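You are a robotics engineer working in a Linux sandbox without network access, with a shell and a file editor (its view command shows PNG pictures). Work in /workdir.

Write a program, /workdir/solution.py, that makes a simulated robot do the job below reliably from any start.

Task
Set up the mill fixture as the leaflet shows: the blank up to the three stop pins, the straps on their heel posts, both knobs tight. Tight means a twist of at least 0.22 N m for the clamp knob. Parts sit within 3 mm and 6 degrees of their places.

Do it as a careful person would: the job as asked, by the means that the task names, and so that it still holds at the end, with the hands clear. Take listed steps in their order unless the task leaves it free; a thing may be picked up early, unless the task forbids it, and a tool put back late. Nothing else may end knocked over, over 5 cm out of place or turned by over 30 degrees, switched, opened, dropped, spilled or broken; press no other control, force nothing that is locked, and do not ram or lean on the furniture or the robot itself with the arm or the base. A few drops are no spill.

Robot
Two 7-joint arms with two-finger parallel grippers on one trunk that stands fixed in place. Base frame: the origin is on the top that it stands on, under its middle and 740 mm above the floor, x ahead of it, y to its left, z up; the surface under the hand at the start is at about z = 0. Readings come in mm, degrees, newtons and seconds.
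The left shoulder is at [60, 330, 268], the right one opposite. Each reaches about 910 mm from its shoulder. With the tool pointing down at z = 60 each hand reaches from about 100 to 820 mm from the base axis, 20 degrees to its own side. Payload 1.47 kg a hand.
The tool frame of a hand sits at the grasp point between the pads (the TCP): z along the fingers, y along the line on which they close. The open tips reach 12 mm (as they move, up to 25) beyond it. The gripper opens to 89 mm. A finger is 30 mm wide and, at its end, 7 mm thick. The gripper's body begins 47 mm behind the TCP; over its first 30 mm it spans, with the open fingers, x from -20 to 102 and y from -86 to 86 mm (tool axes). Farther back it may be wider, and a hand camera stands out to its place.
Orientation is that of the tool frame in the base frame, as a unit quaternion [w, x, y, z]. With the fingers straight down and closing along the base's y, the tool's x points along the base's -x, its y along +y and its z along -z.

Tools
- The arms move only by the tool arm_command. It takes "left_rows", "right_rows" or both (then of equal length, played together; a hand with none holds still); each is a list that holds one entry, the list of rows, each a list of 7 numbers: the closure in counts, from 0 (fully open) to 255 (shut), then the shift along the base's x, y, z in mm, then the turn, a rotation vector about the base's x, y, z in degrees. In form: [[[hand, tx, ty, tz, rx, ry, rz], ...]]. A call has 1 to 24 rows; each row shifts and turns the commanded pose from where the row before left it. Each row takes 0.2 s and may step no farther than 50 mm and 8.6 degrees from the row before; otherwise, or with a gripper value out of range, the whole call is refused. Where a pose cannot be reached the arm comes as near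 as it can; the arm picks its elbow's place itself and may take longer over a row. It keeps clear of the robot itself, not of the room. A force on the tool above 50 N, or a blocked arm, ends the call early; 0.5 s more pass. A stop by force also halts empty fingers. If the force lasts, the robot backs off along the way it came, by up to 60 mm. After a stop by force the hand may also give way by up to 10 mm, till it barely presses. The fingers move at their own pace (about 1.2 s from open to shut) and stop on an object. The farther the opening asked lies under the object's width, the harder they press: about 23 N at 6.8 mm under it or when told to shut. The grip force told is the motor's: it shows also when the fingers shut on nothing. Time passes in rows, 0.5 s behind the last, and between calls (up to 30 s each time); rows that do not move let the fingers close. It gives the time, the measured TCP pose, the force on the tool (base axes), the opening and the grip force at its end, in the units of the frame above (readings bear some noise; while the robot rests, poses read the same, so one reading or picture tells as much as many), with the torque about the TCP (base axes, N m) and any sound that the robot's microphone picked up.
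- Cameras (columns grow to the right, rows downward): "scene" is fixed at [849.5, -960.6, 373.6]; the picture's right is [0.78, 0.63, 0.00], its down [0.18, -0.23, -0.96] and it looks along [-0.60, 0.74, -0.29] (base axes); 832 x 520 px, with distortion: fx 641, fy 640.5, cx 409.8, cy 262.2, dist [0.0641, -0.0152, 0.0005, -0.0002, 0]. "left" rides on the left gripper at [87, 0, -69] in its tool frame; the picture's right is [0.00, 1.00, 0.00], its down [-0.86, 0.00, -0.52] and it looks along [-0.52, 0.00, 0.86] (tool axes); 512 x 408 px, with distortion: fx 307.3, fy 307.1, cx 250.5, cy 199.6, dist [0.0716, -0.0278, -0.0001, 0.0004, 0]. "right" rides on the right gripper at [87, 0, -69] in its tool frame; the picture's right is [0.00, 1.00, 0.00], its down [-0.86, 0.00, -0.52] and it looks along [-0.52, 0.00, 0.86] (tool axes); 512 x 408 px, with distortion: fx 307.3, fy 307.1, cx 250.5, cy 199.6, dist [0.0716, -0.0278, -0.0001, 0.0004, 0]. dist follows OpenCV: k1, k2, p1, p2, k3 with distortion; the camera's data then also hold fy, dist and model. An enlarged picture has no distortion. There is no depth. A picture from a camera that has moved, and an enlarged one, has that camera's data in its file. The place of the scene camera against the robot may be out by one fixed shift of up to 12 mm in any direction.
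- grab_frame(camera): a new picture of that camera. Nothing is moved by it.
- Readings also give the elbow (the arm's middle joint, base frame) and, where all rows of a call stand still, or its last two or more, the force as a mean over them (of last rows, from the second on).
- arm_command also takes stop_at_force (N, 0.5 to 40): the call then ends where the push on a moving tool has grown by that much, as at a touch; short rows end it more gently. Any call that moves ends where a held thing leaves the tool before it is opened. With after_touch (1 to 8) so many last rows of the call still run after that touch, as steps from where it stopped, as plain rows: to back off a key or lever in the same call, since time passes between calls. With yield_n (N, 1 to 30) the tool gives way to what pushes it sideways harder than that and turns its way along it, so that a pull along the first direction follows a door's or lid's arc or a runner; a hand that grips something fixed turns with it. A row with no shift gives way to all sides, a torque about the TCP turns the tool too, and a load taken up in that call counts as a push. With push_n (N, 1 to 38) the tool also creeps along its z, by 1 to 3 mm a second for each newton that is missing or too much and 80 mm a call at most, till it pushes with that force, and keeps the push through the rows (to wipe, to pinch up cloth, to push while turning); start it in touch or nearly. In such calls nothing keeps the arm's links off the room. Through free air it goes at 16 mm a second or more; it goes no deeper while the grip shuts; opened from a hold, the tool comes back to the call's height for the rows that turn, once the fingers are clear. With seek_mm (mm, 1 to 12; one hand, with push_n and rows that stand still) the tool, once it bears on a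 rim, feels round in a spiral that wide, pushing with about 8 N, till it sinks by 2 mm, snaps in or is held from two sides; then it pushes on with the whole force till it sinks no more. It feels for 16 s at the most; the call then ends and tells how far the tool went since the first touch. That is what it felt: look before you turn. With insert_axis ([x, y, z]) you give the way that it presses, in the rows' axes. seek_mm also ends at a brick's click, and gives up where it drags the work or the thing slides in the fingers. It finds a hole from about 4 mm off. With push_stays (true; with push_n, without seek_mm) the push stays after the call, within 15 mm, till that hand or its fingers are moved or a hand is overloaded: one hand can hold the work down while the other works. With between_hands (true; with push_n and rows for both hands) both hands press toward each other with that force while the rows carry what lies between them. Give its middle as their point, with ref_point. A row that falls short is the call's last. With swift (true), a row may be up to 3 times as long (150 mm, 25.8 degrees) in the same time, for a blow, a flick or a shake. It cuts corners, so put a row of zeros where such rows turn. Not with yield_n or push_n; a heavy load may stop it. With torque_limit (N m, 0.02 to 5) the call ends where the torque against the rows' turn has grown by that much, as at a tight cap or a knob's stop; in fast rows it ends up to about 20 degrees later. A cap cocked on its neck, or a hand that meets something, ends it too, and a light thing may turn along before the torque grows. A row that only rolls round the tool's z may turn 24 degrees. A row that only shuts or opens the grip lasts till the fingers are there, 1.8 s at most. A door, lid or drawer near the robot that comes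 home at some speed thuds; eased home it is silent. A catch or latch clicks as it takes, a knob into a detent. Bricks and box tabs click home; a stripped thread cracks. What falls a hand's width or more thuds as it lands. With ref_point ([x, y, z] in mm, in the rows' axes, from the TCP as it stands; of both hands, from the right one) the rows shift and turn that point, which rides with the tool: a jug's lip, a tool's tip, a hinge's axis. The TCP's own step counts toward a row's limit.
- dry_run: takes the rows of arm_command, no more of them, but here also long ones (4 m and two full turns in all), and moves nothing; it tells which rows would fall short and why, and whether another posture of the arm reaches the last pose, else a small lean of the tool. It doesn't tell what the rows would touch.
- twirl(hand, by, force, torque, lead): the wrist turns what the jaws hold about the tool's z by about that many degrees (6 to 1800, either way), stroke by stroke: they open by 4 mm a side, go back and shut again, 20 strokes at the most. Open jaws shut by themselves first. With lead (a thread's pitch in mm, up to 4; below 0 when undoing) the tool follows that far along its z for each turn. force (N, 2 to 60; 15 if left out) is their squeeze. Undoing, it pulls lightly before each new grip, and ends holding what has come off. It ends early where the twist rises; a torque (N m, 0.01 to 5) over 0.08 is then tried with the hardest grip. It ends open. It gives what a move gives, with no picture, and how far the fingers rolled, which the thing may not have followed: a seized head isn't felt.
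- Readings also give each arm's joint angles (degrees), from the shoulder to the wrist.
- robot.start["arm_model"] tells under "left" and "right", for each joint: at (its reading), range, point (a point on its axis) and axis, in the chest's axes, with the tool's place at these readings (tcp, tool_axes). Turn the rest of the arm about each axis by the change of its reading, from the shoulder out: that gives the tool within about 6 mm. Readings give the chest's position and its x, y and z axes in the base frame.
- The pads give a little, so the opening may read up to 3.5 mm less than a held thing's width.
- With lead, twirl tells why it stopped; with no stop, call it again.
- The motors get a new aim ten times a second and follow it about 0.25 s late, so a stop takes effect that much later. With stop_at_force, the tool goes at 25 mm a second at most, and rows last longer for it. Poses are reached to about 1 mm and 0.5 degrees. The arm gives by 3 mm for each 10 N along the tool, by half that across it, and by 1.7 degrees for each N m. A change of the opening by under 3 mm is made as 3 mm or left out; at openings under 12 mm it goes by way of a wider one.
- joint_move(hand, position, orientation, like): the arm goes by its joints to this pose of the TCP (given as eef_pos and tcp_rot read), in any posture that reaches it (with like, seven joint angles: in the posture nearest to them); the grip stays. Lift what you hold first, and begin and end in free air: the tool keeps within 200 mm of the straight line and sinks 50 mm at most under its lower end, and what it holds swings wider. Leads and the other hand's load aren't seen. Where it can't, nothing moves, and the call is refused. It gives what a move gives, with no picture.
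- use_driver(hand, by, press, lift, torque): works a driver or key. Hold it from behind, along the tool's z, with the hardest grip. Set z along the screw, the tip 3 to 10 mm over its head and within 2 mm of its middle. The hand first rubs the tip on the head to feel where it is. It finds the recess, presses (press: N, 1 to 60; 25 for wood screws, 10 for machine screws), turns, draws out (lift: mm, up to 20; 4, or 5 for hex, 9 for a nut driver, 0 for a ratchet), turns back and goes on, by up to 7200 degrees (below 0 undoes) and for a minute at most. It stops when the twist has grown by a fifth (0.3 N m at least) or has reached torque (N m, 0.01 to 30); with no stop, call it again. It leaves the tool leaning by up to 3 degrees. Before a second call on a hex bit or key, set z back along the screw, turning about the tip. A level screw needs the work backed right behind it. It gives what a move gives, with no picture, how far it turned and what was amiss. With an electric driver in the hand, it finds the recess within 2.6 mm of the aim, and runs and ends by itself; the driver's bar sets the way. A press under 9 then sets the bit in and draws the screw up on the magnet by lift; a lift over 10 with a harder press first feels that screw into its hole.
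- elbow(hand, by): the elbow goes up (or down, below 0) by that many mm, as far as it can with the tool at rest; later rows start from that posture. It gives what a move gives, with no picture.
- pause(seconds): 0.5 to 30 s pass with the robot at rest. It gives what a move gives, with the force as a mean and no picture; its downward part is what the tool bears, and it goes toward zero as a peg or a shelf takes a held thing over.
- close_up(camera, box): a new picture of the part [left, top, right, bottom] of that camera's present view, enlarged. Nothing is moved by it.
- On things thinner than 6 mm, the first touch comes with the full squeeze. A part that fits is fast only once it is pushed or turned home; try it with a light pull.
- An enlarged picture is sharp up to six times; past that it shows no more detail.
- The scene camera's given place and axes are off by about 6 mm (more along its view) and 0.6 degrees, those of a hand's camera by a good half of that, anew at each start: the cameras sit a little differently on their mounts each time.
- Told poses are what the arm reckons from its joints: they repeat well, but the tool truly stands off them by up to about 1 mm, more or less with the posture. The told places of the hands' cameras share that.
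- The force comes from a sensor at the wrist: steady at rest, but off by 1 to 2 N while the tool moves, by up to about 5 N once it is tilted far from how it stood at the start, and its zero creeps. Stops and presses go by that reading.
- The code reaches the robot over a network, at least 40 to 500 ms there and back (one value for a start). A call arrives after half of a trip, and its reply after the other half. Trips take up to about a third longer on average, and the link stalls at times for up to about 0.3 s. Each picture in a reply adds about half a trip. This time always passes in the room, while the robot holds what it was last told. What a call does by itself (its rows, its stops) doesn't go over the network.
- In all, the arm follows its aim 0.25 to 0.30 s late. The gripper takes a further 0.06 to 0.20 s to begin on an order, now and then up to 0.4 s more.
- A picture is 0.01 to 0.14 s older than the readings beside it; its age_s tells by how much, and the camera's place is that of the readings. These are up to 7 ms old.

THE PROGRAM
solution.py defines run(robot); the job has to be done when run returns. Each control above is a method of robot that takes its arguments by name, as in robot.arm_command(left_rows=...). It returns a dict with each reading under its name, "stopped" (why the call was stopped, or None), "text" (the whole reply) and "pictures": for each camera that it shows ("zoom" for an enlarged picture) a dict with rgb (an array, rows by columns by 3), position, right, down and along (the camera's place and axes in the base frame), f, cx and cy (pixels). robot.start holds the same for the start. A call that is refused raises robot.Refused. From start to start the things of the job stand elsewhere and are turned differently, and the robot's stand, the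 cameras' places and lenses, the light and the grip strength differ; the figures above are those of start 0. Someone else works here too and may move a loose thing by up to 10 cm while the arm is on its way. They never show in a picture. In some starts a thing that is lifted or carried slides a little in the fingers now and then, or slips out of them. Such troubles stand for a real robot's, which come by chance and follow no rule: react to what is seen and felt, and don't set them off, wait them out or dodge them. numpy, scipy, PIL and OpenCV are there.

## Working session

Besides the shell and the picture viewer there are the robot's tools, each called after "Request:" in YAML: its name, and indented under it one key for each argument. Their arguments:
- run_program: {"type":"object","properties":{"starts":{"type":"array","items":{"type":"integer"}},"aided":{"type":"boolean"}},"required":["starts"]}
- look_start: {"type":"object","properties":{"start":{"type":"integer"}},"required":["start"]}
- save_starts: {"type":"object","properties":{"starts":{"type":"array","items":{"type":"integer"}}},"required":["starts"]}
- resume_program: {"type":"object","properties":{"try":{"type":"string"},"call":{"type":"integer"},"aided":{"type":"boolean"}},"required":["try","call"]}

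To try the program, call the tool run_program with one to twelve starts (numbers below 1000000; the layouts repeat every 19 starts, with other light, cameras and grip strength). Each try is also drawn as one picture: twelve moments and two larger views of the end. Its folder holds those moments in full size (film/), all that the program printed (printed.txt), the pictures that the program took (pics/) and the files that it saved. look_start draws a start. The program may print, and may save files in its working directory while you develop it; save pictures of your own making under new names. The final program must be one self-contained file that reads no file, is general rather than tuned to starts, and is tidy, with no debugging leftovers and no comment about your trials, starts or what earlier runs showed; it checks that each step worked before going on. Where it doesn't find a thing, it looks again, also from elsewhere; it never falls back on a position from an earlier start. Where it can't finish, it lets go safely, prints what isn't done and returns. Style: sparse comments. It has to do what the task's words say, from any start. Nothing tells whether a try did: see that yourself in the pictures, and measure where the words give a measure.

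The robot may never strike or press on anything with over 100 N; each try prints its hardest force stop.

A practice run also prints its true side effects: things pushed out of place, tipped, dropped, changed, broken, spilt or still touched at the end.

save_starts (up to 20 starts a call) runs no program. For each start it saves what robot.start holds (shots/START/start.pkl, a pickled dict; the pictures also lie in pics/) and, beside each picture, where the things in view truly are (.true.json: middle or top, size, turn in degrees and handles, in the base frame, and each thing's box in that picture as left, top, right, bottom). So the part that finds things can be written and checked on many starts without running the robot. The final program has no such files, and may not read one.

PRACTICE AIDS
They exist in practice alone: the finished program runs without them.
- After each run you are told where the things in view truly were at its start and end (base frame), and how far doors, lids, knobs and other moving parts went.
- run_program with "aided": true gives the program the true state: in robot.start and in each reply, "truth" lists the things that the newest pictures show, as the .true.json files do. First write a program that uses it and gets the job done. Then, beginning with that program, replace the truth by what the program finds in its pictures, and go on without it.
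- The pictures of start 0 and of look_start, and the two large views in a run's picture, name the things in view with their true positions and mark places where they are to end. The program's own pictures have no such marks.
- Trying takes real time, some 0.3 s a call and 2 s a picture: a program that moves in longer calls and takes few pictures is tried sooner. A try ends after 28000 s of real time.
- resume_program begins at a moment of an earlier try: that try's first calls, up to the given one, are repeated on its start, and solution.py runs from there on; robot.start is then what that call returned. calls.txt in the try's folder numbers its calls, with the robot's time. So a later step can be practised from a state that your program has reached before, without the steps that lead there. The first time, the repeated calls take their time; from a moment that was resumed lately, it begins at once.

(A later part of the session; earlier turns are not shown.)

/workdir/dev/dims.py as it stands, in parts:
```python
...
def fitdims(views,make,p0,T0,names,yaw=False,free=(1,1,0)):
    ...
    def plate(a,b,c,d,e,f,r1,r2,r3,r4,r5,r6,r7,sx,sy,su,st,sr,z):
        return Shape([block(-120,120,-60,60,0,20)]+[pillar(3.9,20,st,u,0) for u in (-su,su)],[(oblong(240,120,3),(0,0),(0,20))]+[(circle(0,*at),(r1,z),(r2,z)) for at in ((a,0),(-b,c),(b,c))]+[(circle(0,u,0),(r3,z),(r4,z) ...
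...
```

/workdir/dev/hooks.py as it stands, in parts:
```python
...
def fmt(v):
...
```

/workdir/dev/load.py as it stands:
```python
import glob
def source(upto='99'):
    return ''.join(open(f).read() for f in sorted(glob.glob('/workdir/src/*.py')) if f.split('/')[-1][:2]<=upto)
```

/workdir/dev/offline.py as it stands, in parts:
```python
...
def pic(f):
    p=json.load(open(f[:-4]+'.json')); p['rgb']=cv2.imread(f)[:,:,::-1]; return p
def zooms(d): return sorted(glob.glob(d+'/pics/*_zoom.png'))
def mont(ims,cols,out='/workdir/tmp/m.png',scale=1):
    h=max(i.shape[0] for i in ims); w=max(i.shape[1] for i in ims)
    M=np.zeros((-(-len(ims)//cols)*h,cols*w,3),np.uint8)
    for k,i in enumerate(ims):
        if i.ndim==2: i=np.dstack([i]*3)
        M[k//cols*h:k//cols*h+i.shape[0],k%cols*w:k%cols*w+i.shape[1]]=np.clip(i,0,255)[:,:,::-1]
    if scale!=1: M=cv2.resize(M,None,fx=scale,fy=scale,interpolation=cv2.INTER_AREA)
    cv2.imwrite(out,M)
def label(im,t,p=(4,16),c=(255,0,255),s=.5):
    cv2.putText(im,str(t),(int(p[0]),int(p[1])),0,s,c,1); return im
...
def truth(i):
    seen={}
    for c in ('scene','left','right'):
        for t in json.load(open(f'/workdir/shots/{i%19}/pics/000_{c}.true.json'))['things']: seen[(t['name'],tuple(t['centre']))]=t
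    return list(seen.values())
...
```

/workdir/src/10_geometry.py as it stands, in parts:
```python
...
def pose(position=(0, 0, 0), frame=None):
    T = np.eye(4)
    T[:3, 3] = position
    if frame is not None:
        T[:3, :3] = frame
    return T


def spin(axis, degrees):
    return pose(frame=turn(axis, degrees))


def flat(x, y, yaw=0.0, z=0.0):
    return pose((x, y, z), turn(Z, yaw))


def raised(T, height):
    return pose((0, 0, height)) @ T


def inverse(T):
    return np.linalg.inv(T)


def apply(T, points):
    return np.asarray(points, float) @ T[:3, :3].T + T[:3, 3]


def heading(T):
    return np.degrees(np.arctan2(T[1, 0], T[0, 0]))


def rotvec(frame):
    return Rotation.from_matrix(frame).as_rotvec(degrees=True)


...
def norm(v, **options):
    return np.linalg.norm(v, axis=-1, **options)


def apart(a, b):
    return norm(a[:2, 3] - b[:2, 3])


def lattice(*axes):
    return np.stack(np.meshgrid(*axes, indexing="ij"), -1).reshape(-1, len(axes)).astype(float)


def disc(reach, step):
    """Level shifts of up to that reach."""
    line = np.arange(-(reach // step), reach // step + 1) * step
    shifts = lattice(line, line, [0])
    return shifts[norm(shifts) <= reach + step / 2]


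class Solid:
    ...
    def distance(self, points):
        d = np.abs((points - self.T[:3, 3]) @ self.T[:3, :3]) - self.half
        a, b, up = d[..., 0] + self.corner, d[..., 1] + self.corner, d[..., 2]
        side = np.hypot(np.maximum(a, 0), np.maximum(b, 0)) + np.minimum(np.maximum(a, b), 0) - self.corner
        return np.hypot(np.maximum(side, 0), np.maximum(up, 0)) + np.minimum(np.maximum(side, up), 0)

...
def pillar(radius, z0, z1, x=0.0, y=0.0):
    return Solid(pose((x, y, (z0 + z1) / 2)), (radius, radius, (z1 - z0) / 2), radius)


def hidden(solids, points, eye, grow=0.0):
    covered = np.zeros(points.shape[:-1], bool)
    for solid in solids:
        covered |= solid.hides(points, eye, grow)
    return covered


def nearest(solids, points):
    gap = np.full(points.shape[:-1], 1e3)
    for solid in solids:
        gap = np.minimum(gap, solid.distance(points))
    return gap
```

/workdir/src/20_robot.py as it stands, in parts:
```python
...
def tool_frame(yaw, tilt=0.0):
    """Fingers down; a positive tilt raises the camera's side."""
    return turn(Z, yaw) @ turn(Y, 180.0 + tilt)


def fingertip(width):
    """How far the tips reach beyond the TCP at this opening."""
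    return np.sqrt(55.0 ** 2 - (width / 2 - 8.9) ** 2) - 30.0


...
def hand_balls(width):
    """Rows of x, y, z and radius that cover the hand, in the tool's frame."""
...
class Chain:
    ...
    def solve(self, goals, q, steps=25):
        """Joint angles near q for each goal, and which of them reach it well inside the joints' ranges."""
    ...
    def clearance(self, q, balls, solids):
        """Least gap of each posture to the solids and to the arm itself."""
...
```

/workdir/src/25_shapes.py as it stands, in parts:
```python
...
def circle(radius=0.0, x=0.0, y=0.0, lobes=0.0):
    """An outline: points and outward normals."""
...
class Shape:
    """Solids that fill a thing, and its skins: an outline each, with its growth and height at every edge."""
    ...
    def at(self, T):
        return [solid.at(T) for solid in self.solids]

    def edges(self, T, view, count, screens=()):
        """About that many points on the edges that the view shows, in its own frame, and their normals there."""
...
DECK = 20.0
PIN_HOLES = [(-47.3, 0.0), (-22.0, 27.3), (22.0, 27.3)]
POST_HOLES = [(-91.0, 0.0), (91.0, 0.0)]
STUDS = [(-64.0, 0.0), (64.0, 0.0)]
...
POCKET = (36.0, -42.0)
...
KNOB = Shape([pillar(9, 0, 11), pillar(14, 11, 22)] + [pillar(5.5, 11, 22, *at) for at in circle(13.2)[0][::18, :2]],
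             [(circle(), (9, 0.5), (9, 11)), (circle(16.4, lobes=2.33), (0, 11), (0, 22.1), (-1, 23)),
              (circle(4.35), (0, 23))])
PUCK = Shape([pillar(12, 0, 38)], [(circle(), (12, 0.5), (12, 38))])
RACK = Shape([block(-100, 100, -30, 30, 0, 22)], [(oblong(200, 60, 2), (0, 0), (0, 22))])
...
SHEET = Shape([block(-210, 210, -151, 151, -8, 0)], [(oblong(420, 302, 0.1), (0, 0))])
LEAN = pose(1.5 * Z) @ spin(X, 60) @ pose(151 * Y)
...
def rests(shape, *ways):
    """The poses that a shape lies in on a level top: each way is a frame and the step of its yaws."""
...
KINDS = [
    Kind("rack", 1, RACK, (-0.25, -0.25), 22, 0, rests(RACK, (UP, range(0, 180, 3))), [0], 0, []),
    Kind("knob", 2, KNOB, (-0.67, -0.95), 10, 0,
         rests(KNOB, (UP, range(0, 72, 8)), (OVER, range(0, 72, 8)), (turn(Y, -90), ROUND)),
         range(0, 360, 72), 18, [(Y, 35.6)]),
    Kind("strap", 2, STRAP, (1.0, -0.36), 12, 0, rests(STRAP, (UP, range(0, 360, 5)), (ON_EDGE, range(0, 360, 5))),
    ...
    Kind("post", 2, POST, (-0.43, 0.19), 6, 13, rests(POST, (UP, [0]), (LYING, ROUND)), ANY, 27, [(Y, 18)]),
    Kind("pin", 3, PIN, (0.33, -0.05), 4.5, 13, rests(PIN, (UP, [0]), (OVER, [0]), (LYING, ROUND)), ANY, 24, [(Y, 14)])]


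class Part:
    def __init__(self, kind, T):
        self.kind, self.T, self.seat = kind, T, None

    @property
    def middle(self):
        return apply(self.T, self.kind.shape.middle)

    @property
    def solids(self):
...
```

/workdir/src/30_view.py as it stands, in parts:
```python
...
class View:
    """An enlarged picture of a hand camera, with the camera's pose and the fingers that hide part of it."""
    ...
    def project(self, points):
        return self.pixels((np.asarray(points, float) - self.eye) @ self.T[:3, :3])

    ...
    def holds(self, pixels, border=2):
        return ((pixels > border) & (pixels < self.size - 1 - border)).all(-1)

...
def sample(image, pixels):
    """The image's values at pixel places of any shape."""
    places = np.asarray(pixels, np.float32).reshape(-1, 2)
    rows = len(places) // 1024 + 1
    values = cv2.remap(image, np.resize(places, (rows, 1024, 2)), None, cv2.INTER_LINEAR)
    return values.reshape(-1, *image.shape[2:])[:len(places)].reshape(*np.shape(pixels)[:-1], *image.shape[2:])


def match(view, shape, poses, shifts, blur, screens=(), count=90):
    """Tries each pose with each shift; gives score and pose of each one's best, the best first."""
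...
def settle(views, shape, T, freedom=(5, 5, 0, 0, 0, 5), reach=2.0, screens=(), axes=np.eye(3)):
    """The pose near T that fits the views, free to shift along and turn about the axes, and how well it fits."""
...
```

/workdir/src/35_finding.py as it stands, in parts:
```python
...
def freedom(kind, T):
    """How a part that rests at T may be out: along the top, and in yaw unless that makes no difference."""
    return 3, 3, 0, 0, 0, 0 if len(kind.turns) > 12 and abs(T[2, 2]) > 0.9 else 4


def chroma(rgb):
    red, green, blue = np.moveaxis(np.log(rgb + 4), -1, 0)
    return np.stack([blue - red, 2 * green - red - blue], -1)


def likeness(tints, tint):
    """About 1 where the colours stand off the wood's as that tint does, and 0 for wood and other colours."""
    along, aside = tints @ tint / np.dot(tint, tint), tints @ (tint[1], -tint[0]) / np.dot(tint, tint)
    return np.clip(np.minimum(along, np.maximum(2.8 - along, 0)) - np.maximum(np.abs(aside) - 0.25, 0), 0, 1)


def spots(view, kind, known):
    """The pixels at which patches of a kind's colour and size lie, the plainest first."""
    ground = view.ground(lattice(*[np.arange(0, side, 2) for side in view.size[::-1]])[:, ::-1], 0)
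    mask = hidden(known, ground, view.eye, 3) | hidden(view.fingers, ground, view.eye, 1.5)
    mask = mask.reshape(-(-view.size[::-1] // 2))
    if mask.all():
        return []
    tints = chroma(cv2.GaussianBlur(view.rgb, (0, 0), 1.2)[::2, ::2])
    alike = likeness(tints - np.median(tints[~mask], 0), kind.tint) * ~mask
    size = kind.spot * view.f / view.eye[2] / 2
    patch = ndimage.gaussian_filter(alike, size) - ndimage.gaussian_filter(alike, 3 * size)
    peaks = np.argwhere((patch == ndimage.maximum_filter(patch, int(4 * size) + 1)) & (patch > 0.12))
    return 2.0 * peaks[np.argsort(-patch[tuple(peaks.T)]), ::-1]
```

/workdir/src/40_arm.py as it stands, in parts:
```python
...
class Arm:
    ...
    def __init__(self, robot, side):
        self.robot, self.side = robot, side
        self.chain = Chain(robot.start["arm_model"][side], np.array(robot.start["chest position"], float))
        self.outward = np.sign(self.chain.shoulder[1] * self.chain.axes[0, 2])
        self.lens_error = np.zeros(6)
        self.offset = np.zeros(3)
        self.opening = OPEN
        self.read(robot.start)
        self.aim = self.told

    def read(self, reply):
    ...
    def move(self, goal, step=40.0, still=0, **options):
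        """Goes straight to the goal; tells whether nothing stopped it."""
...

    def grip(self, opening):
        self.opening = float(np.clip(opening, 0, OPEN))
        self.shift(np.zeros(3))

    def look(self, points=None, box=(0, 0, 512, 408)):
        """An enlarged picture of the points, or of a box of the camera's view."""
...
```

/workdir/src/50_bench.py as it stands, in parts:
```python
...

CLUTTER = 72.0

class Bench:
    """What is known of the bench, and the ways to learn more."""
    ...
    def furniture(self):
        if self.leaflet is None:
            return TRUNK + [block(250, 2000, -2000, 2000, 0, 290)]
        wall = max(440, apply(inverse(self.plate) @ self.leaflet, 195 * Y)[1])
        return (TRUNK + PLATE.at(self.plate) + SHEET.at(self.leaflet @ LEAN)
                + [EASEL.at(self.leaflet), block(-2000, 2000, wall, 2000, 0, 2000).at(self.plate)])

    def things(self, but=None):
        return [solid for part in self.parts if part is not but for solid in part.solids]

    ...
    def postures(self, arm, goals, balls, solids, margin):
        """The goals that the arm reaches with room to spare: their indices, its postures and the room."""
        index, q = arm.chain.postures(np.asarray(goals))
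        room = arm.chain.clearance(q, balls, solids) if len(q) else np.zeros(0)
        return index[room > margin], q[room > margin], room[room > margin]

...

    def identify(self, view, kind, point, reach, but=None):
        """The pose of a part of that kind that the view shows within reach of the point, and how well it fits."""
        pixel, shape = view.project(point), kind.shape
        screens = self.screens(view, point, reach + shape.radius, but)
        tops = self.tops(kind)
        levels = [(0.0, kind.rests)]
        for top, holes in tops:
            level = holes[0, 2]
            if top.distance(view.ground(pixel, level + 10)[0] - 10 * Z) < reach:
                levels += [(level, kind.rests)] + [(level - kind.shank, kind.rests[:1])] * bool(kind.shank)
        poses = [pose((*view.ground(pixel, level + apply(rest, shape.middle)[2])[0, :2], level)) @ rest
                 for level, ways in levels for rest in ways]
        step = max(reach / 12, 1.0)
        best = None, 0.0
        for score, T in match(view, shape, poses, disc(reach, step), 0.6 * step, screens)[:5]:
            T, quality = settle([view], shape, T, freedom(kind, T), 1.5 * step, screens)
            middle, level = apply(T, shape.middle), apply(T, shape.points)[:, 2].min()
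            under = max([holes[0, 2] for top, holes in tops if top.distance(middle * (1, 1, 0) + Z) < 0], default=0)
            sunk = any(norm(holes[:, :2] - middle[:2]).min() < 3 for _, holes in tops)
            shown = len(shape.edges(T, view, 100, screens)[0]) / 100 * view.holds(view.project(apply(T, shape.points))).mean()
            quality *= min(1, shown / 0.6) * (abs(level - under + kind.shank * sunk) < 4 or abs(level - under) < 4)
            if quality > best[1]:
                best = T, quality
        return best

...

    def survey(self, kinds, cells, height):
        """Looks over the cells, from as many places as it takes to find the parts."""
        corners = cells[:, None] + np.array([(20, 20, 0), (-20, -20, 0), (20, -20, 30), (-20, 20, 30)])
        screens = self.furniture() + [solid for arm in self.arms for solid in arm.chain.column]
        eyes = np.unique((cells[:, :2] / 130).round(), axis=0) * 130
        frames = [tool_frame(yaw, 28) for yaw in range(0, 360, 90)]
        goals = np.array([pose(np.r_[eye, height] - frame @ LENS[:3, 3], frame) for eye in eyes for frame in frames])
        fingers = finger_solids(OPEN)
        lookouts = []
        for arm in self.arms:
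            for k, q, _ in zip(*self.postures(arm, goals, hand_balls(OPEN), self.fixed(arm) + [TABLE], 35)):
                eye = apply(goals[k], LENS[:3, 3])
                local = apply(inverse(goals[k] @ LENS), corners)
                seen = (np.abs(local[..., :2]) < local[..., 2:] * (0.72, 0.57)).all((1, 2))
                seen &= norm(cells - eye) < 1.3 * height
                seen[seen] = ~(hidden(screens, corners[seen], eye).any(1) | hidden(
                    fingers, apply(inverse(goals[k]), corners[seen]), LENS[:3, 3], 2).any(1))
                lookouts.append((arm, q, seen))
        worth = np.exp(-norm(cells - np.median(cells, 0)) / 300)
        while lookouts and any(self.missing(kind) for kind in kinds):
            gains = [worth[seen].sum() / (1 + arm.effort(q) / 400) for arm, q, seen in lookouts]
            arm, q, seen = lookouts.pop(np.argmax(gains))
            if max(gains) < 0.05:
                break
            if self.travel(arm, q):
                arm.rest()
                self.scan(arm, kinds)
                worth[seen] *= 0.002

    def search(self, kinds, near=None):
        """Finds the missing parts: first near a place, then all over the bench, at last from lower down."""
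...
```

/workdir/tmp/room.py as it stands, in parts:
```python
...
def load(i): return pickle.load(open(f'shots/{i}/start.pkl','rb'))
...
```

```bash
cd /workdir && cat > /tmp/a.py <<'E'
exec(open('/workdir/dev/offline.py').read())
import re,collections
NAMES={'pin rack':'rack','clamp knob':'knob','strap clamp':'strap','height puck':'puck','aluminium blank':'blank','heel post':'post','stop pin':'pin'}
KN={k.name:k for k in KINDS}
Q=collections.defaultdict(list)
for d in sorted(glob.glob('/workdir/runs/009_*')):
    k=int(d.split('start')[1]); P,Lf,le,parts=pickle.load(open(d+'/bench.pkl','rb'))
    e=[]
    for t in truth(k):
        if t['name'] in NAMES:
            e.append(min(norm(apply(T,KN[n].shape.middle)-t['centre']) for n,T in parts if n==NAMES[t['name']]))
        if t['name']=='fixture leaflet': el=apply(inverse(Lf),t['centre'])[:2]-(0,96.5)
    print(k,np.array(e),el,P[:3,3],round(heading(P),2))
    for l in open(d+'/log.txt'):
        m=re.search(r'identify View (\w+) .*, ([\d.]+)\)$',l)
        if m: Q[m[1]].append(float(m[2]))
        if 'REFUSED' in l or 'False' in l: print('   ',l[:150].strip())
for n in Q: print(n,sorted(q for q in Q[n] if q>.33),len(Q[n]))
E
python3 /tmp/a.py
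```

```text
1 [1.9 2.6 1.6 0.8 2.2 2.5 1.8 0.9 2.7 1.2 1.4 1.8] [ 1.9 -1. ] [345.5 219.8  -0.9] -134.73
    [31 z9 t46 r41] REFUSED joint_move it found no way there; nothing moved
10 [ 3.  91.9  1.3  2.3  1.3  2.7  1.1  2.4  3.   1.7  1.2] [-3.9 -3.9] [273.4  79.9  -0.2] -134.75
2 [  0.9   2.3 155.1   0.8   2.6   1.    2.6   2.3   3.4   1.5   0.8] [-2.8  1.9] [345.7 220.9  -0.4] -134.53
    [30 z9 t42 r39] REFUSED joint_move it found no way there; nothing moved
3 [1.1 0.9 0.8 1.3 1.2 1.4 0.5 0.5 1.2 3.1 1.4] [2.3 3.5] [415.4 220.2   0.1] -135.05
4 [3.1 0.6 3.3 0.9 3.8 2.  0.2 2.6 3.2 1.2 1.6 1.4] [-0.2  2.7] [416.8 220.6  -0.3] -135.76
5 [0.7 2.8 0.8 2.8 1.8 2.1 3.2 3.1 2.8 3.  2.8 2.1] [ 1.4 -6.6] [ 415.6 -221.6   -0.2] -45.42
6 [204.1   2.4   1.4   2.1   0.5   0.6   0.2   2.5   0.5   1.9   3.5   3.4] [-2.3 -0.5] [345.3 220.8  -0.3] -134.7
    [31 z9 t45 r45] REFUSED joint_move it found no way there; nothing moved
8 [0.6 1.  1.1 0.3 0.6 0.5 1.2 0.7 0.2 1.7 1.7 0.3] [ 4.3 -0.3] [415.8 221.   -0.5] -135.01
9 [0.6 1.2 0.7 2.7 1.8 1.6 2.2 1.5 3.8 0.6 3.  2.8] [-2.7 -2.5] [344.2 149.7   0.1] -134.69
knob [0.67, 0.69, 0.7, 0.7, 0.72, 0.72, 0.75, 0.78, 0.79, 0.8, 0.81, 0.83, 0.83, 0.83, 0.84, 0.85, 0.85, 0.88] 18
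strap [0.44, 0.45, 0.46, 0.54, 0.55, 0.74, 0.76, 0.79, 0.82, 0.83, 0.84, 0.89, 0.89, 0.89, 0.9, 0.9, 0.9, 0.91, 0.91, 0.92, 0.92, 0.92, 0.93] 23
blank [0.34, 0.35, 0.36, 0.38, 0.39, 0.4, 0.46, 0.74, 0.75, 0.76, 0.78, 0.82, 0.86, 0.92, 0.92, 0.92] 47
pin [0.34, 0.34, 0.35, 0.37, 0.38, 0.38, 0.39, 0.4, 0.41, 0.49, 0.56, 0.56, 0.57, 0.6, 0.63, 0.65, 0.67, 0.67, 0.68, 0.68, 0.69, 0.69, 0.7, 0.73, 0.73, 0.73, 0.73, 0.74, 0.75, 0.75, 0.78, 0.8, 0.81, 0.82, 0.83, 0.85, 0.86, 0.89] 106
puck [0.56, 0.58, 0.6, 0.61, 0.67, 0.68, 0.68, 0.68, 0.7] 10
post [0.57, 0.67, 0.68, 0.71, 0.73, 0.73, 0.73, 0.74, 0.74, 0.75, 0.75, 0.78, 0.79, 0.8, 0.81, 0.83, 0.84, 0.84] 37
rack [0.59, 0.77, 0.88, 0.91, 0.91, 0.92, 0.93, 0.93, 0.94] 11
```

```bash
cd /workdir && for s in 10 2 6; do grep -E "identify View (pin|puck).*, 0\.(49|5|6)" runs/009_start$s/log.txt | cut -c1-150; done; sed -n 5,12p runs/009_start1/log.txt | cut -c1-150; grep -E "identify View strap.*, 0\.[45]" runs/009_*/log.txt | cut -c1-170
```

```text
[80 z40 t99 r163] identify View pin [ 16.  -48.3  15.5] 17.97 -> (<-4.6 -21.1 7.0 y-68.5 z(0.37 -0.93 0.00)>, 0.56)
[83 z40 t105 r178] identify View pin [ -4.4 -52.3  15.5] 17.97 -> (<-16.4 -26.4 7.0 y-77.9 z(0.21 -0.98 0.00)>, 0.57)
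[93 z47 t120 r196] identify View puck [574.7 546.   19. ] 21.48 -> (<584.3 547.2 0.0 y0.0 z(0.00 0.00 1.00)>, 0.61)
[79 z37 t94 r143] identify View pin [544.6 436.   15.5] 17.97 -> (<538.2 435.0 0.0 y0.0 z(0.00 0.00 1.00)>, 0.65)
[89 z45 t115 r186] identify View pin [  9.5 -50.5  15.5] 17.97 -> (<-1.1 -24.6 7.0 y-67.5 z(0.38 -0.92 0.00)>, 0.56)
[95 z47 t131 r198] identify View puck [691.2 388.3  19. ] 21.48 -> (<697.5 387.9 0.0 y0.0 z(0.00 0.00 1.00)>, 0.68)
[23 z5 t40 r34] travel right [60.7 47.6 -0.4 52.1  0.3 80.3 20.4] -> True
[27 z7 t45 r38] travel right [ 67.2  29.8   1.7  81.3  -0.9  69.  -91. ] -> True
[31 z9 t46 r41] REFUSED joint_move it found no way there; nothing moved
[32 z9 t51 r44] travel right [ 76.8  31.2  -2.5  81.  -28.   72.5 104.3] -> True
[35 z11 t52 r46] calibrate right -> None
[35 z11 t52 r46] right [-0.22, -4.57, 2.88, 0.09, -0.06, 0.01] <344.9 219.8 -0.2 y-134.8 z(0.00 0.00 1.00)>
[39 z11 t60 r51] travel left [ 11.8 -23.4  -0.  144.8  -0.   58.6  51.8] -> True
[43 z13 t67 r56] travel left [   3.6  -11.6   -0.4  132.8   18.9   80.5 -143.6] -> True
runs/009_start1/log.txt:[67 z25 t94 r103] identify View strap [ 93.3 115.1   5. ] 30.52 -> (<76.1 91.9 0.0 y-133.0 z(0.00 0.00 1.00)>, 0.55)
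runs/009_start5/log.txt:[62 z25 t90 r100] identify View strap [ 360.5 -374.9    5. ] 30.52 -> (<328.7 -353.0 12.0 y85.1 z(1.00 -0.08 0.00)>, 0.54)
runs/009_start6/log.txt:[67 z25 t94 r99] identify View strap [262.  482.4   5. ] 30.52 -> (<237.6 486.1 12.0 y-177.4 z(-0.05 1.00 0.00)>, 0.45)
runs/009_start6/log.txt:[68 z26 t94 r101] identify View strap [225.  479.5   5. ] 30.52 -> (<237.6 486.1 12.0 y-177.4 z(-0.05 1.00 0.00)>, 0.46)
runs/009_start8/log.txt:[79 z38 t135 r183] identify View strap [544.2 427.8   5. ] 30.52 -> (<550.8 439.3 12.0 y173.2 z(0.12 0.99 0.00)>, 0.44)
```

```bash
cd /workdir && cat > /tmp/a.py <<'E'
exec(open('/workdir/dev/offline.py').read())
import re
ims=[]
for d in sorted(glob.glob('/workdir/runs/009_*')):
    P,Lf,le,parts=pickle.load(open(d+'/bench.pkl','rb'))
    for l in open(d+'/log.txt'):
        m=re.search(r'\[(\d+) z(\d+).*identify View (puck).*, ([\d.]+)\)$',l)
        if m and float(m[4])>.5:
            ims.append(label(np.ascontiguousarray(pic(zooms(d)[int(m[2])-1])['rgb']),d[-8:]+' '+m[4]))
mont([i[50:360,100:410] for i in ims[:10]],5)
E
python3 /tmp/a.py
```

```text
(no output)
```

View /workdir/tmp/m.png

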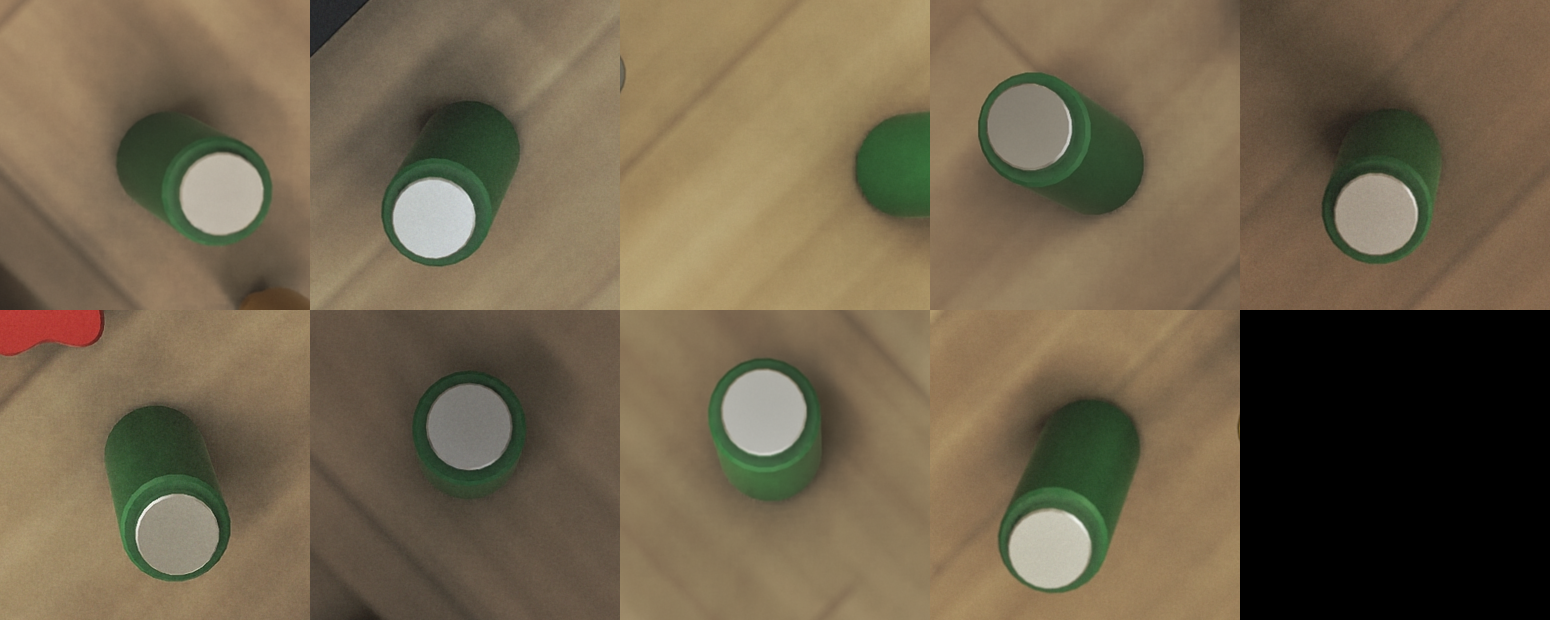

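```bash
cd /workdir && cat > /tmp/a.py <<'E'
__name__='x'
exec(open('/workdir/dev/dims.py').read())
import re
for d in sorted(glob.glob('/workdir/runs/009_*'))[:9:2]:
    P,Lf,le,parts=pickle.load(open(d+'/bench.pkl','rb'))
    for l in open(d+'/log.txt'):
        m=re.search(r'\[(\d+) z(\d+).*identify View (puck).*, ([\d.]+)\)$',l)
        if 'travel' in l: side=l.split()[5]
        if m and float(m[4])>.5: p=pic(zooms(d)[int(m[2])-1]); s=side
    v=View(p,le[s=='right'],88.8); T=[T for n,T in parts if n=='puck'][0]
    fitdims([v],lambda b,t,r2,t2,rc:Shape([pillar(12,0,t),pillar(r2,t,t2),pillar(rc,t2,38)],[(circle(),(12,b),(12,t),(r2,t2),(rc,38))]),[1,34.5,10.7,36,9.2],T,'b t r2 t2 rc')
E
python3 /tmp/a.py
```

```text
{'b': 1.08, 't': 34.95, 'r2': 9.92, 't2': 35.55, 'rc': 9.02} [ 0.   -0.67 -1.  ] -0.178
{'b': 0.53, 't': 34.87, 'r2': 11.52, 't2': 36.22, 'rc': 9.32} [ 0.   -0.03  0.04] -0.175
{'b': 1.08, 't': 35.03, 'r2': 9.0, 't2': 37.58, 'rc': 8.97} [0.   0.21 1.08] -0.221
{'b': 1.15, 't': 34.56, 'r2': 12.15, 't2': 35.01, 'rc': 8.97} [ 0.    0.19 -0.05] -0.176
{'b': 1.05, 't': 35.23, 'r2': 10.74, 't2': 35.1, 'rc': 9.02} [0.   0.7  1.87] -0.218
```

```bash
cd /workdir && python3 - <<'E'
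p='src/25_shapes.py'; s=open(p).read()
s=s.replace("PUCK = Shape([pillar(12, 0, 38)], [(circle(), (12, 0.5), (12, 38))])","PUCK = Shape([pillar(12, 0, 35), pillar(9, 35, 38)], [(circle(), (12, 1), (12, 35), (9, 38))])")
s=s.replace('''ANY, 24, [(Y, 14)])]
''','''ANY, 24, [(Y, 14)])]
KIND = {kind.name: kind for kind in KINDS}

# T: the part's pose on the plate; entry: how far above that it may first touch
Seat = namedtuple("Seat", "name kind T entry")
SEATS = [Seat(f"stop pin {n}", KIND["pin"], flat(*at, z=DECK - 13), 13) for n, at in enumerate(PIN_HOLES, 1)]
SEATS += [Seat("blank", KIND["blank"], flat(0, 0, z=DECK), 0)]
SEATS += [Seat(f"heel post {n}", KIND["post"], flat(*at, z=DECK - 13), 13) for n, at in enumerate(POST_HOLES, 1)]
SEATS += [Seat(f"strap {n}", KIND["strap"], flat(u, 0, yaw, DECK + 25), 21) for n, u, yaw in ((1, -66, 180), (2, 66, 0))]
SEATS += [Seat(f"knob {n}", KIND["knob"], flat(*at, z=DECK + 35), 11) for n, at in enumerate(STUDS[::-1], 1)]
SEATS += [Seat("height puck", KIND["puck"], flat(*POCKET, z=DECK - 8), 8)]
''')
open(p,'w').write(s)

p='src/40_arm.py'; s=open(p).read()
s=s.replace('''    def grip(self''','''    def hone(self, goal):
        """Goes straight to the goal and takes out what the motors leave over."""
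        if not self.move(goal, still=2):
            return False
        for _ in range(3):
            miss, swing = goal[:3, 3] - self.tool[:3, 3], goal[:3, :3] @ self.told[:3, :3].T
            if norm(miss) > 0.2 or norm(rotvec(swing)) > 0.3:
                self.move(pose(self.aim[:3, 3] + self.offset + miss, swing @ self.aim[:3, :3]), still=2)
        return norm(goal[:3, 3] - self.tool[:3, 3]) < 1.5

    def grip(self''')
s=s.replace("        self.offset = np.zeros(3)\n","        self.offset = np.zeros(3)\n        self.wood = np.zeros(2)\n")
open(p,'w').write(s)

p='src/35_finding.py'; s=open(p).read()
a=s.index('def spots(')
s=s[:a]+'''def tints(view, known):
    """The colours of every second pixel against the wood's, nil for known things; and the wood's own."""
    ground = view.ground(lattice(*[np.arange(0, side, 2) for side in view.size[::-1]])[:, ::-1], 0)
    mask = hidden(known, ground, view.eye, 3) | hidden(view.fingers, ground, view.eye, 1.5)
    colours = chroma(cv2.GaussianBlur(view.rgb, (0, 0), 1.2)[::2, ::2])
    mask = mask.reshape(colours.shape[:2])
    wood = np.median(colours if mask.all() else colours[~mask], 0).reshape(-1, 2)[0]
    return (colours - wood) * ~mask[..., None], wood


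def spots(view, kind, colours):
    """The points at which patches of a kind's colour and size lie, the plainest first."""
    alike = likeness(colours, kind.tint)
    size = kind.spot * view.f / view.eye[2] / 2
    patch = ndimage.gaussian_filter(alike, size) - ndimage.gaussian_filter(alike, 3 * size)
    peaks = np.argwhere((patch == ndimage.maximum_filter(patch, int(4 * size) + 1)) & (patch > 0.12))
    return list(view.ground(2.0 * peaks[np.argsort(-patch[tuple(peaks.T)]), ::-1], kind.shape.middle[2]))


def coloured(view, kind, T, wood):
    """Whether a fair share of the part at T has its kind's colour."""
    inside = kind.shape.middle + np.multiply.outer((0.5, 0.8), kind.shape.points[::7] - kind.shape.middle)
    pixels = view.project(apply(T, inside.reshape(-1, 3)))
    colours = chroma(sample(cv2.GaussianBlur(view.rgb, (0, 0), 2.5), pixels)) - wood
    return np.percentile(likeness(colours, kind.tint) * view.holds(pixels), 88) > 0.45


'''
open(p,'w').write(s)

p='src/50_bench.py'; s=open(p).read()
s=s.replace("CLUTTER = 72.0","CLUTTER = 80.0")
a=s.index('    def identify('); b=s.index('    def survey(')
s=s[:a]+'''    def credit(self, view, kind, T, quality, but=None):
        """A fit's quality, less where little of the part shows, and nil where no part can rest so."""
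        shape, tops = kind.shape, self.tops(kind)
        middle, points = apply(T, shape.middle), apply(T, shape.points)
        under = max([holes[0, 2] for top, holes in tops if top.distance(middle * (1, 1, 0) + Z) < 0], default=0)
        sunk = kind.shank * any(norm(holes[:, :2] - middle[:2]).min() < 4 for _, holes in tops)
        depth = under - points[:, 2].min()
        solids = self.things(but) + self.fixed(self.arms[0]) + self.arms[0].chain.column
        if min(abs(depth), abs(depth - sunk)) > 4 or nearest(solids, middle) < 1:
            return 0.0
        shown = len(shape.edges(T, view, 100, self.screens(view, middle, shape.radius, but))[0]) / 100
        return quality * min(1, shown * view.holds(view.project(points)).mean() / 0.7)

    def identify(self, view, kind, point, reach, but=None):
        """The pose of a part of that kind that the view shows within reach of the point, and how well it fits."""
        pixel, shape = view.project(point), kind.shape
        screens = self.screens(view, point, reach + shape.radius, but)
        levels = [(0.0, kind.rests)]
        for top, holes in self.tops(kind):
            level = holes[0, 2]
            if top.distance(view.ground(pixel, level + 10)[0] - 10 * Z) < reach:
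                levels += [(level, kind.rests)] + [(level - kind.shank, kind.rests[:1])] * bool(kind.shank)
        poses = [pose((*view.ground(pixel, level + apply(rest, shape.middle)[2])[0, :2], level)) @ rest
                 for level, ways in levels for rest in ways]
        step = max(reach / 12, 1.0)
        fits = [settle([view], shape, T, freedom(kind, T), 1.5 * step, screens)
                for score, T in match(view, shape, poses, disc(reach, step), 0.6 * step, screens)[:6] if score > 0.2]
        return max([(T, self.credit(view, kind, T, quality, but)) for T, quality in fits],
                   key=lambda fit: fit[1], default=(None, 0.0))

    def missing(self, kind):
        return kind.count - sum(part.kind is kind for part in self.parts)

    def inspect(self, arm, kind, point, reach):
        """Looks closely at a place for a part of that kind, and notes it if it is there."""
        half = kind.shape.radius + reach
        view = arm.look(point + lattice((-half, half), (-half, half), [0]))
        T, quality = self.identify(view, kind, point, reach)
        if quality > 0.55 and coloured(view, kind, T, arm.wood):
            self.parts.append(Part(kind, T))

    def scan(self, arm, kinds):
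        """Looks for the missing parts in all that the camera now sees."""
        view = arm.look()
        T, quality = settle([view], SHEET, self.leaflet @ LEAN, (4, 4, 0, 0, 0, 1), 6)
        if quality > 0.85 and view.holds(view.project(apply(self.leaflet, lattice((-210, 210), [0], [0])))).all():
            self.leaflet = T @ inverse(LEAN)
        robot = [solid for each in self.arms for solid in each.chain.solids(each.joints)[:-1]]
        for kind in filter(self.missing, kinds):
            colours, arm.wood = tints(view, self.furniture() + self.things() + robot)
            points = spots(view, kind, colours)
            for top, holes in self.tops(kind)[1:] if kind.shank else ():
                light = sample(view.rgb.max(2), view.project(holes))
                points[1:1] = list(holes[light > 1.5 * light.min()] + 5 * Z)
            points = [point for point in points if norm(point - view.eye) < 1.45 * view.eye[2]
                      and view.holds(view.project(point), 8)]
            for point in points[:kind.count + 3]:
                if self.missing(kind) and nearest(self.things(), point) > 1:
                    self.inspect(arm, kind, point, 8 + 0.6 * kind.shape.radius)

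'''+s[b:]
open(p,'w').write(s)
E
cat > src/60_planning.py <<'E'
# ---------------------------------------------------------------- planning a transfer

GAP = 9.0
HOVER = CLUTTER + 24

Grasp = namedtuple("Grasp", "cost hold width")
Stance = namedtuple("Stance", "cost index tool posture")
Plan = namedtuple("Plan", "cost arm part grasp pick goals floor")


def lowest(kind, T):
    return apply(T, kind.shape.points)[:, 2].min()


def upright(T):
    return abs(T[2, 2]) > 0.9


def alike(kind, T):
    """The poses in which a part stands just as at T."""
    return np.array([T @ spin(Z, yaw) for yaw in (kind.turns if upright(T) else [0])])


def grasps(kind, T, goal, floor):
    """Ways to take a part at T such that it can be set down as the goal stands, the fingertips above the floor."""
    waist, shift = apply(T, kind.waist * Z), goal @ inverse(T)
    sinks = kind.shank and goal[2, 3] < floor - 5 and not upright(T)
    aside, bite = lattice(np.arange(-13, 14), np.arange(0.5, 10.1, 0.5)).T
    sides = (0,) if upright(T) and upright(goal) and 180 in kind.turns else (0, 180)
    found = []
    for (axis, width), side, tilt, early in product(kind.pinches, sides, (0, 15, -15, 30, -30, 45, -45, 60),
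                                                    (0, 7) if sinks else (0,)):
        across = T[:3, :3] @ axis
        frame = tool_frame(np.degrees(np.arctan2(-across[0], across[1])) + side, tilt)
        lean = np.degrees(np.arccos(np.clip(-shift[2, :3] @ frame[:, 2], -1, 1)))
        if abs(across[2]) > 0.2 or abs(goal[2, :3] @ axis) > 0.1 or lean > 62:
            continue
        tips = waist + np.add.outer((-15, 15), aside)[..., None] * frame[:, 0] + bite[:, None] * frame[:, 2]
        fits = (tips[..., 2] > lowest(kind, T) + 1.5) & (apply(shift, tips)[..., 2] > floor + 2.4 - early)
        depth = fits.all(0) * (np.minimum(bite, 15 - np.abs(aside)) - 0.02 * np.abs(aside))
        k = depth.argmax()
        if depth[k] > 2:
            tool = pose(waist + frame @ (aside[k], 0, bite[k] - fingertip(width)), frame)
            cost = 0.4 * abs(tilt) + 0.5 * lean + 8 * max(7 - depth[k], 0) + early + 40 * (width > 60)
            found.append(Grasp(cost, inverse(tool) @ T, width))
    return sorted(found, key=lambda grasp: grasp.cost)


def releases(goals, grasp, floor):
    """The tool poses that set a part down at the goals, a little short where the fingertips need it."""
    tools = goals @ inverse(grasp.hold)
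    tips = apply(tools[0], lattice((-15, 15), [0], [fingertip(grasp.width)]))
    return raised(tools, max(floor + 2 - tips[:, 2].min(), 0))


def stances(bench, arm, tools, width, part, bottom):
    """The ways to bring the hand straight down to one of the tool poses, the best first."""
    balls = np.vstack([hand_balls(width), hand_balls(min(width + GAP, OPEN))])
    points = np.einsum("nij,kj->nki", tools[:, :3, :3], balls[:, :3]) + tools[:, None, :3, 3]
    fixed = bench.fixed(arm) + [TABLE]
    solids = [solid for solid in fixed + bench.things(part) if solid.distance(tools[0, :3, 3]) < 260]
    gaps = np.array([(nearest(solids, points + rise * Z) - balls[:, 3]).min(1) for rise in (0, 6, 18, 36, 65)])
    free = np.flatnonzero((gaps[0] > 0.6) & (gaps[1:].min(0) > 1.5))
    if not len(free):
        return []
    rise = max(HOVER - min(bottom, (points[..., 2] - balls[:, 3]).min()), 50)
    balls = hand_balls(width + GAP)
    index, high, room = bench.postures(arm, raised(tools[free], rise), balls, fixed, 6)
    if not len(index):
        return []
    index = free[index]
    low, reached = arm.chain.solve(tools[index], high)
    room = np.minimum(room, arm.chain.clearance(low, balls[balls[:, 3] > 20], fixed))
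    cost = (4 * np.maximum(7 - gaps[1:, index].min(0), 0) + 0.6 * np.maximum(30 - room, 0)
            + 0.4 * np.maximum(62 - high[:, 3], 0) + 0.15 * np.maximum(np.abs(high[:, 4]) - 50, 0)
            + 0.02 * np.abs(high[:, 6]))
    return [Stance(cost[k], index[k], tools[index[k]], high[k]) for k in np.argsort(cost) if reached[k] and room[k] > 3]


def plan_transfer(bench, part, T, goals, floor):
    """The best way for one arm to take the part from T to one of the goals, or None."""
    kind, best = part.kind, None
    for grasp in grasps(kind, T, goals[0], floor):
        if best and grasp.cost > best.cost:
            break
        tools = releases(goals, grasp, floor)
        if kind.shape is KNOB and floor and tools[0, 2, 2] > -0.999:
            continue
        for arm in bench.arms:
            if max(norm(at[:2, 3] - arm.chain.shoulder[:2]) for at in (T, goals[0])) > 920:
                continue
            picks = stances(bench, arm, alike(kind, T) @ inverse(grasp.hold), grasp.width, part, lowest(kind, T))
            places = picks and stances(bench, arm, tools, grasp.width, part, lowest(kind, goals[0]))
            if places and (not best or grasp.cost + picks[0].cost + places[0].cost < best.cost):
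                best = Plan(grasp.cost + picks[0].cost + places[0].cost, arm, part, grasp, picks[0], goals, floor)
    return best


def free_spots(bench, part):
    """Places on the bench with room for a part and the fingers, those handy for both arms first."""
    spots = apply(bench.plate, lattice(np.arange(-350, 351, 25), np.arange(-200, 151, 25), [10]))
    room = nearest(bench.fixed(bench.arms[0]) + bench.arms[0].chain.column + bench.things(part), spots)
    stretch = np.max([np.abs(norm(spots - arm.chain.shoulder * (1, 1, 0)) - 420) for arm in bench.arms], 0)
    worth = np.where(room > part.kind.shape.radius + 25, np.minimum(room, 110) * 3 - stretch, -np.inf)
    while worth.max() > -np.inf:
        spot = spots[worth.argmax()]
        worth[norm(spots - spot) < 80] = -np.inf
        yield spot[:2]


def plan_detour(bench, part, goals):
    """A transfer to a free spot, in a pose from which the part can go on to the goals; or None."""
    kind = part.kind
    now = pose(frame=part.T[:3, :3])
    ways = [now] + [spin(Z, 0)] * (now[2, 2] < 0.9) + [spin(Y, 90) @ spin(Z, 180 * k) for k in (0, 1) if now[2, 2] < -0.9]
    for spot, way in product(list(free_spots(bench, part))[:8], ways):
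        way = pose(-apply(way, kind.shape.middle) * (1, 1, 0) - lowest(kind, way) * Z) @ way
        for yaw in [0] if upright(way) and len(kind.turns) > 4 else range(0, 360, 45):
            stage = flat(*spot, yaw) @ way
            if apart(stage, part.T) > 20 or norm(rotvec(stage[:3, :3] @ now[:3, :3].T)) > 20:
                if goals is None or plan_transfer(bench, part, stage, goals, DECK):
                    plan = plan_transfer(bench, part, part.T, alike(kind, stage), 0)
                    if plan:
                        return plan
    return None


E
cat > /tmp/a.py <<'E'
exec(open('/workdir/dev/offline.py').read()); exec(open('/workdir/dev/hooks.py').read())
class R: pass
def mk(d):
    k=int(d.split('start')[1]); r=R(); r.start=pickle.load(open(f'/workdir/shots/{k%19}/start.pkl','rb'))
    b=Bench(r); b.plate,b.leaflet,le,parts=pickle.load(open(d+'/bench.pkl','rb'))
    b.parts=[Part(KIND[n],T) for n,T in parts if norm(T[:2,3])>40]; return k,b
for d in sorted(glob.glob('/workdir/runs/00[89]_*')):
    k,b=mk(d); line=f'{k}:'; t0=time.time()
    for seat in SEATS:
        T=b.plate@(flat(6,-10)@seat.T if seat.kind.name=='blank' else seat.T)
        goals=alike(seat.kind,T)
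        loose=[p for p in b.parts if p.kind is seat.kind and p.seat is None]
        if not loose: line+=' -'; continue
        plans=[p for p in (plan_transfer(b,p,p.T,goals,DECK) for p in loose) if p]
        if plans:
            p=min(plans,key=lambda p:p.cost); line+=f' {seat.kind.name}:{p.arm.side[0]}{p.cost:.0f}'
        else:
            p=plan_detour(b,loose[0],goals); line+=f' {seat.kind.name}:DETOUR'+(f'({p.arm.side[0]}{p.cost:.0f})' if p else 'FAIL'+fmt(loose[0]))
        part=p.part if p else loose[0]; part.T=T; part.seat=seat
    print(line,round(time.time()-t0))
E
cd tmp && python3 /tmp/a.py
```

```text
Traceback (most recent call last):
  File "/tmp/a.py", line 18, in <module>
    p=plan_detour(b,loose[0],goals); line+=f' {seat.kind.name}:DETOUR'+(f'({p.arm.side[0]}{p.cost:.0f})' if p else 'FAIL'+fmt(loose[0]))
  File "<string>", line 1078, in plan_detour
TypeError: can't multiply sequence by non-int of type 'numpy.bool'
```

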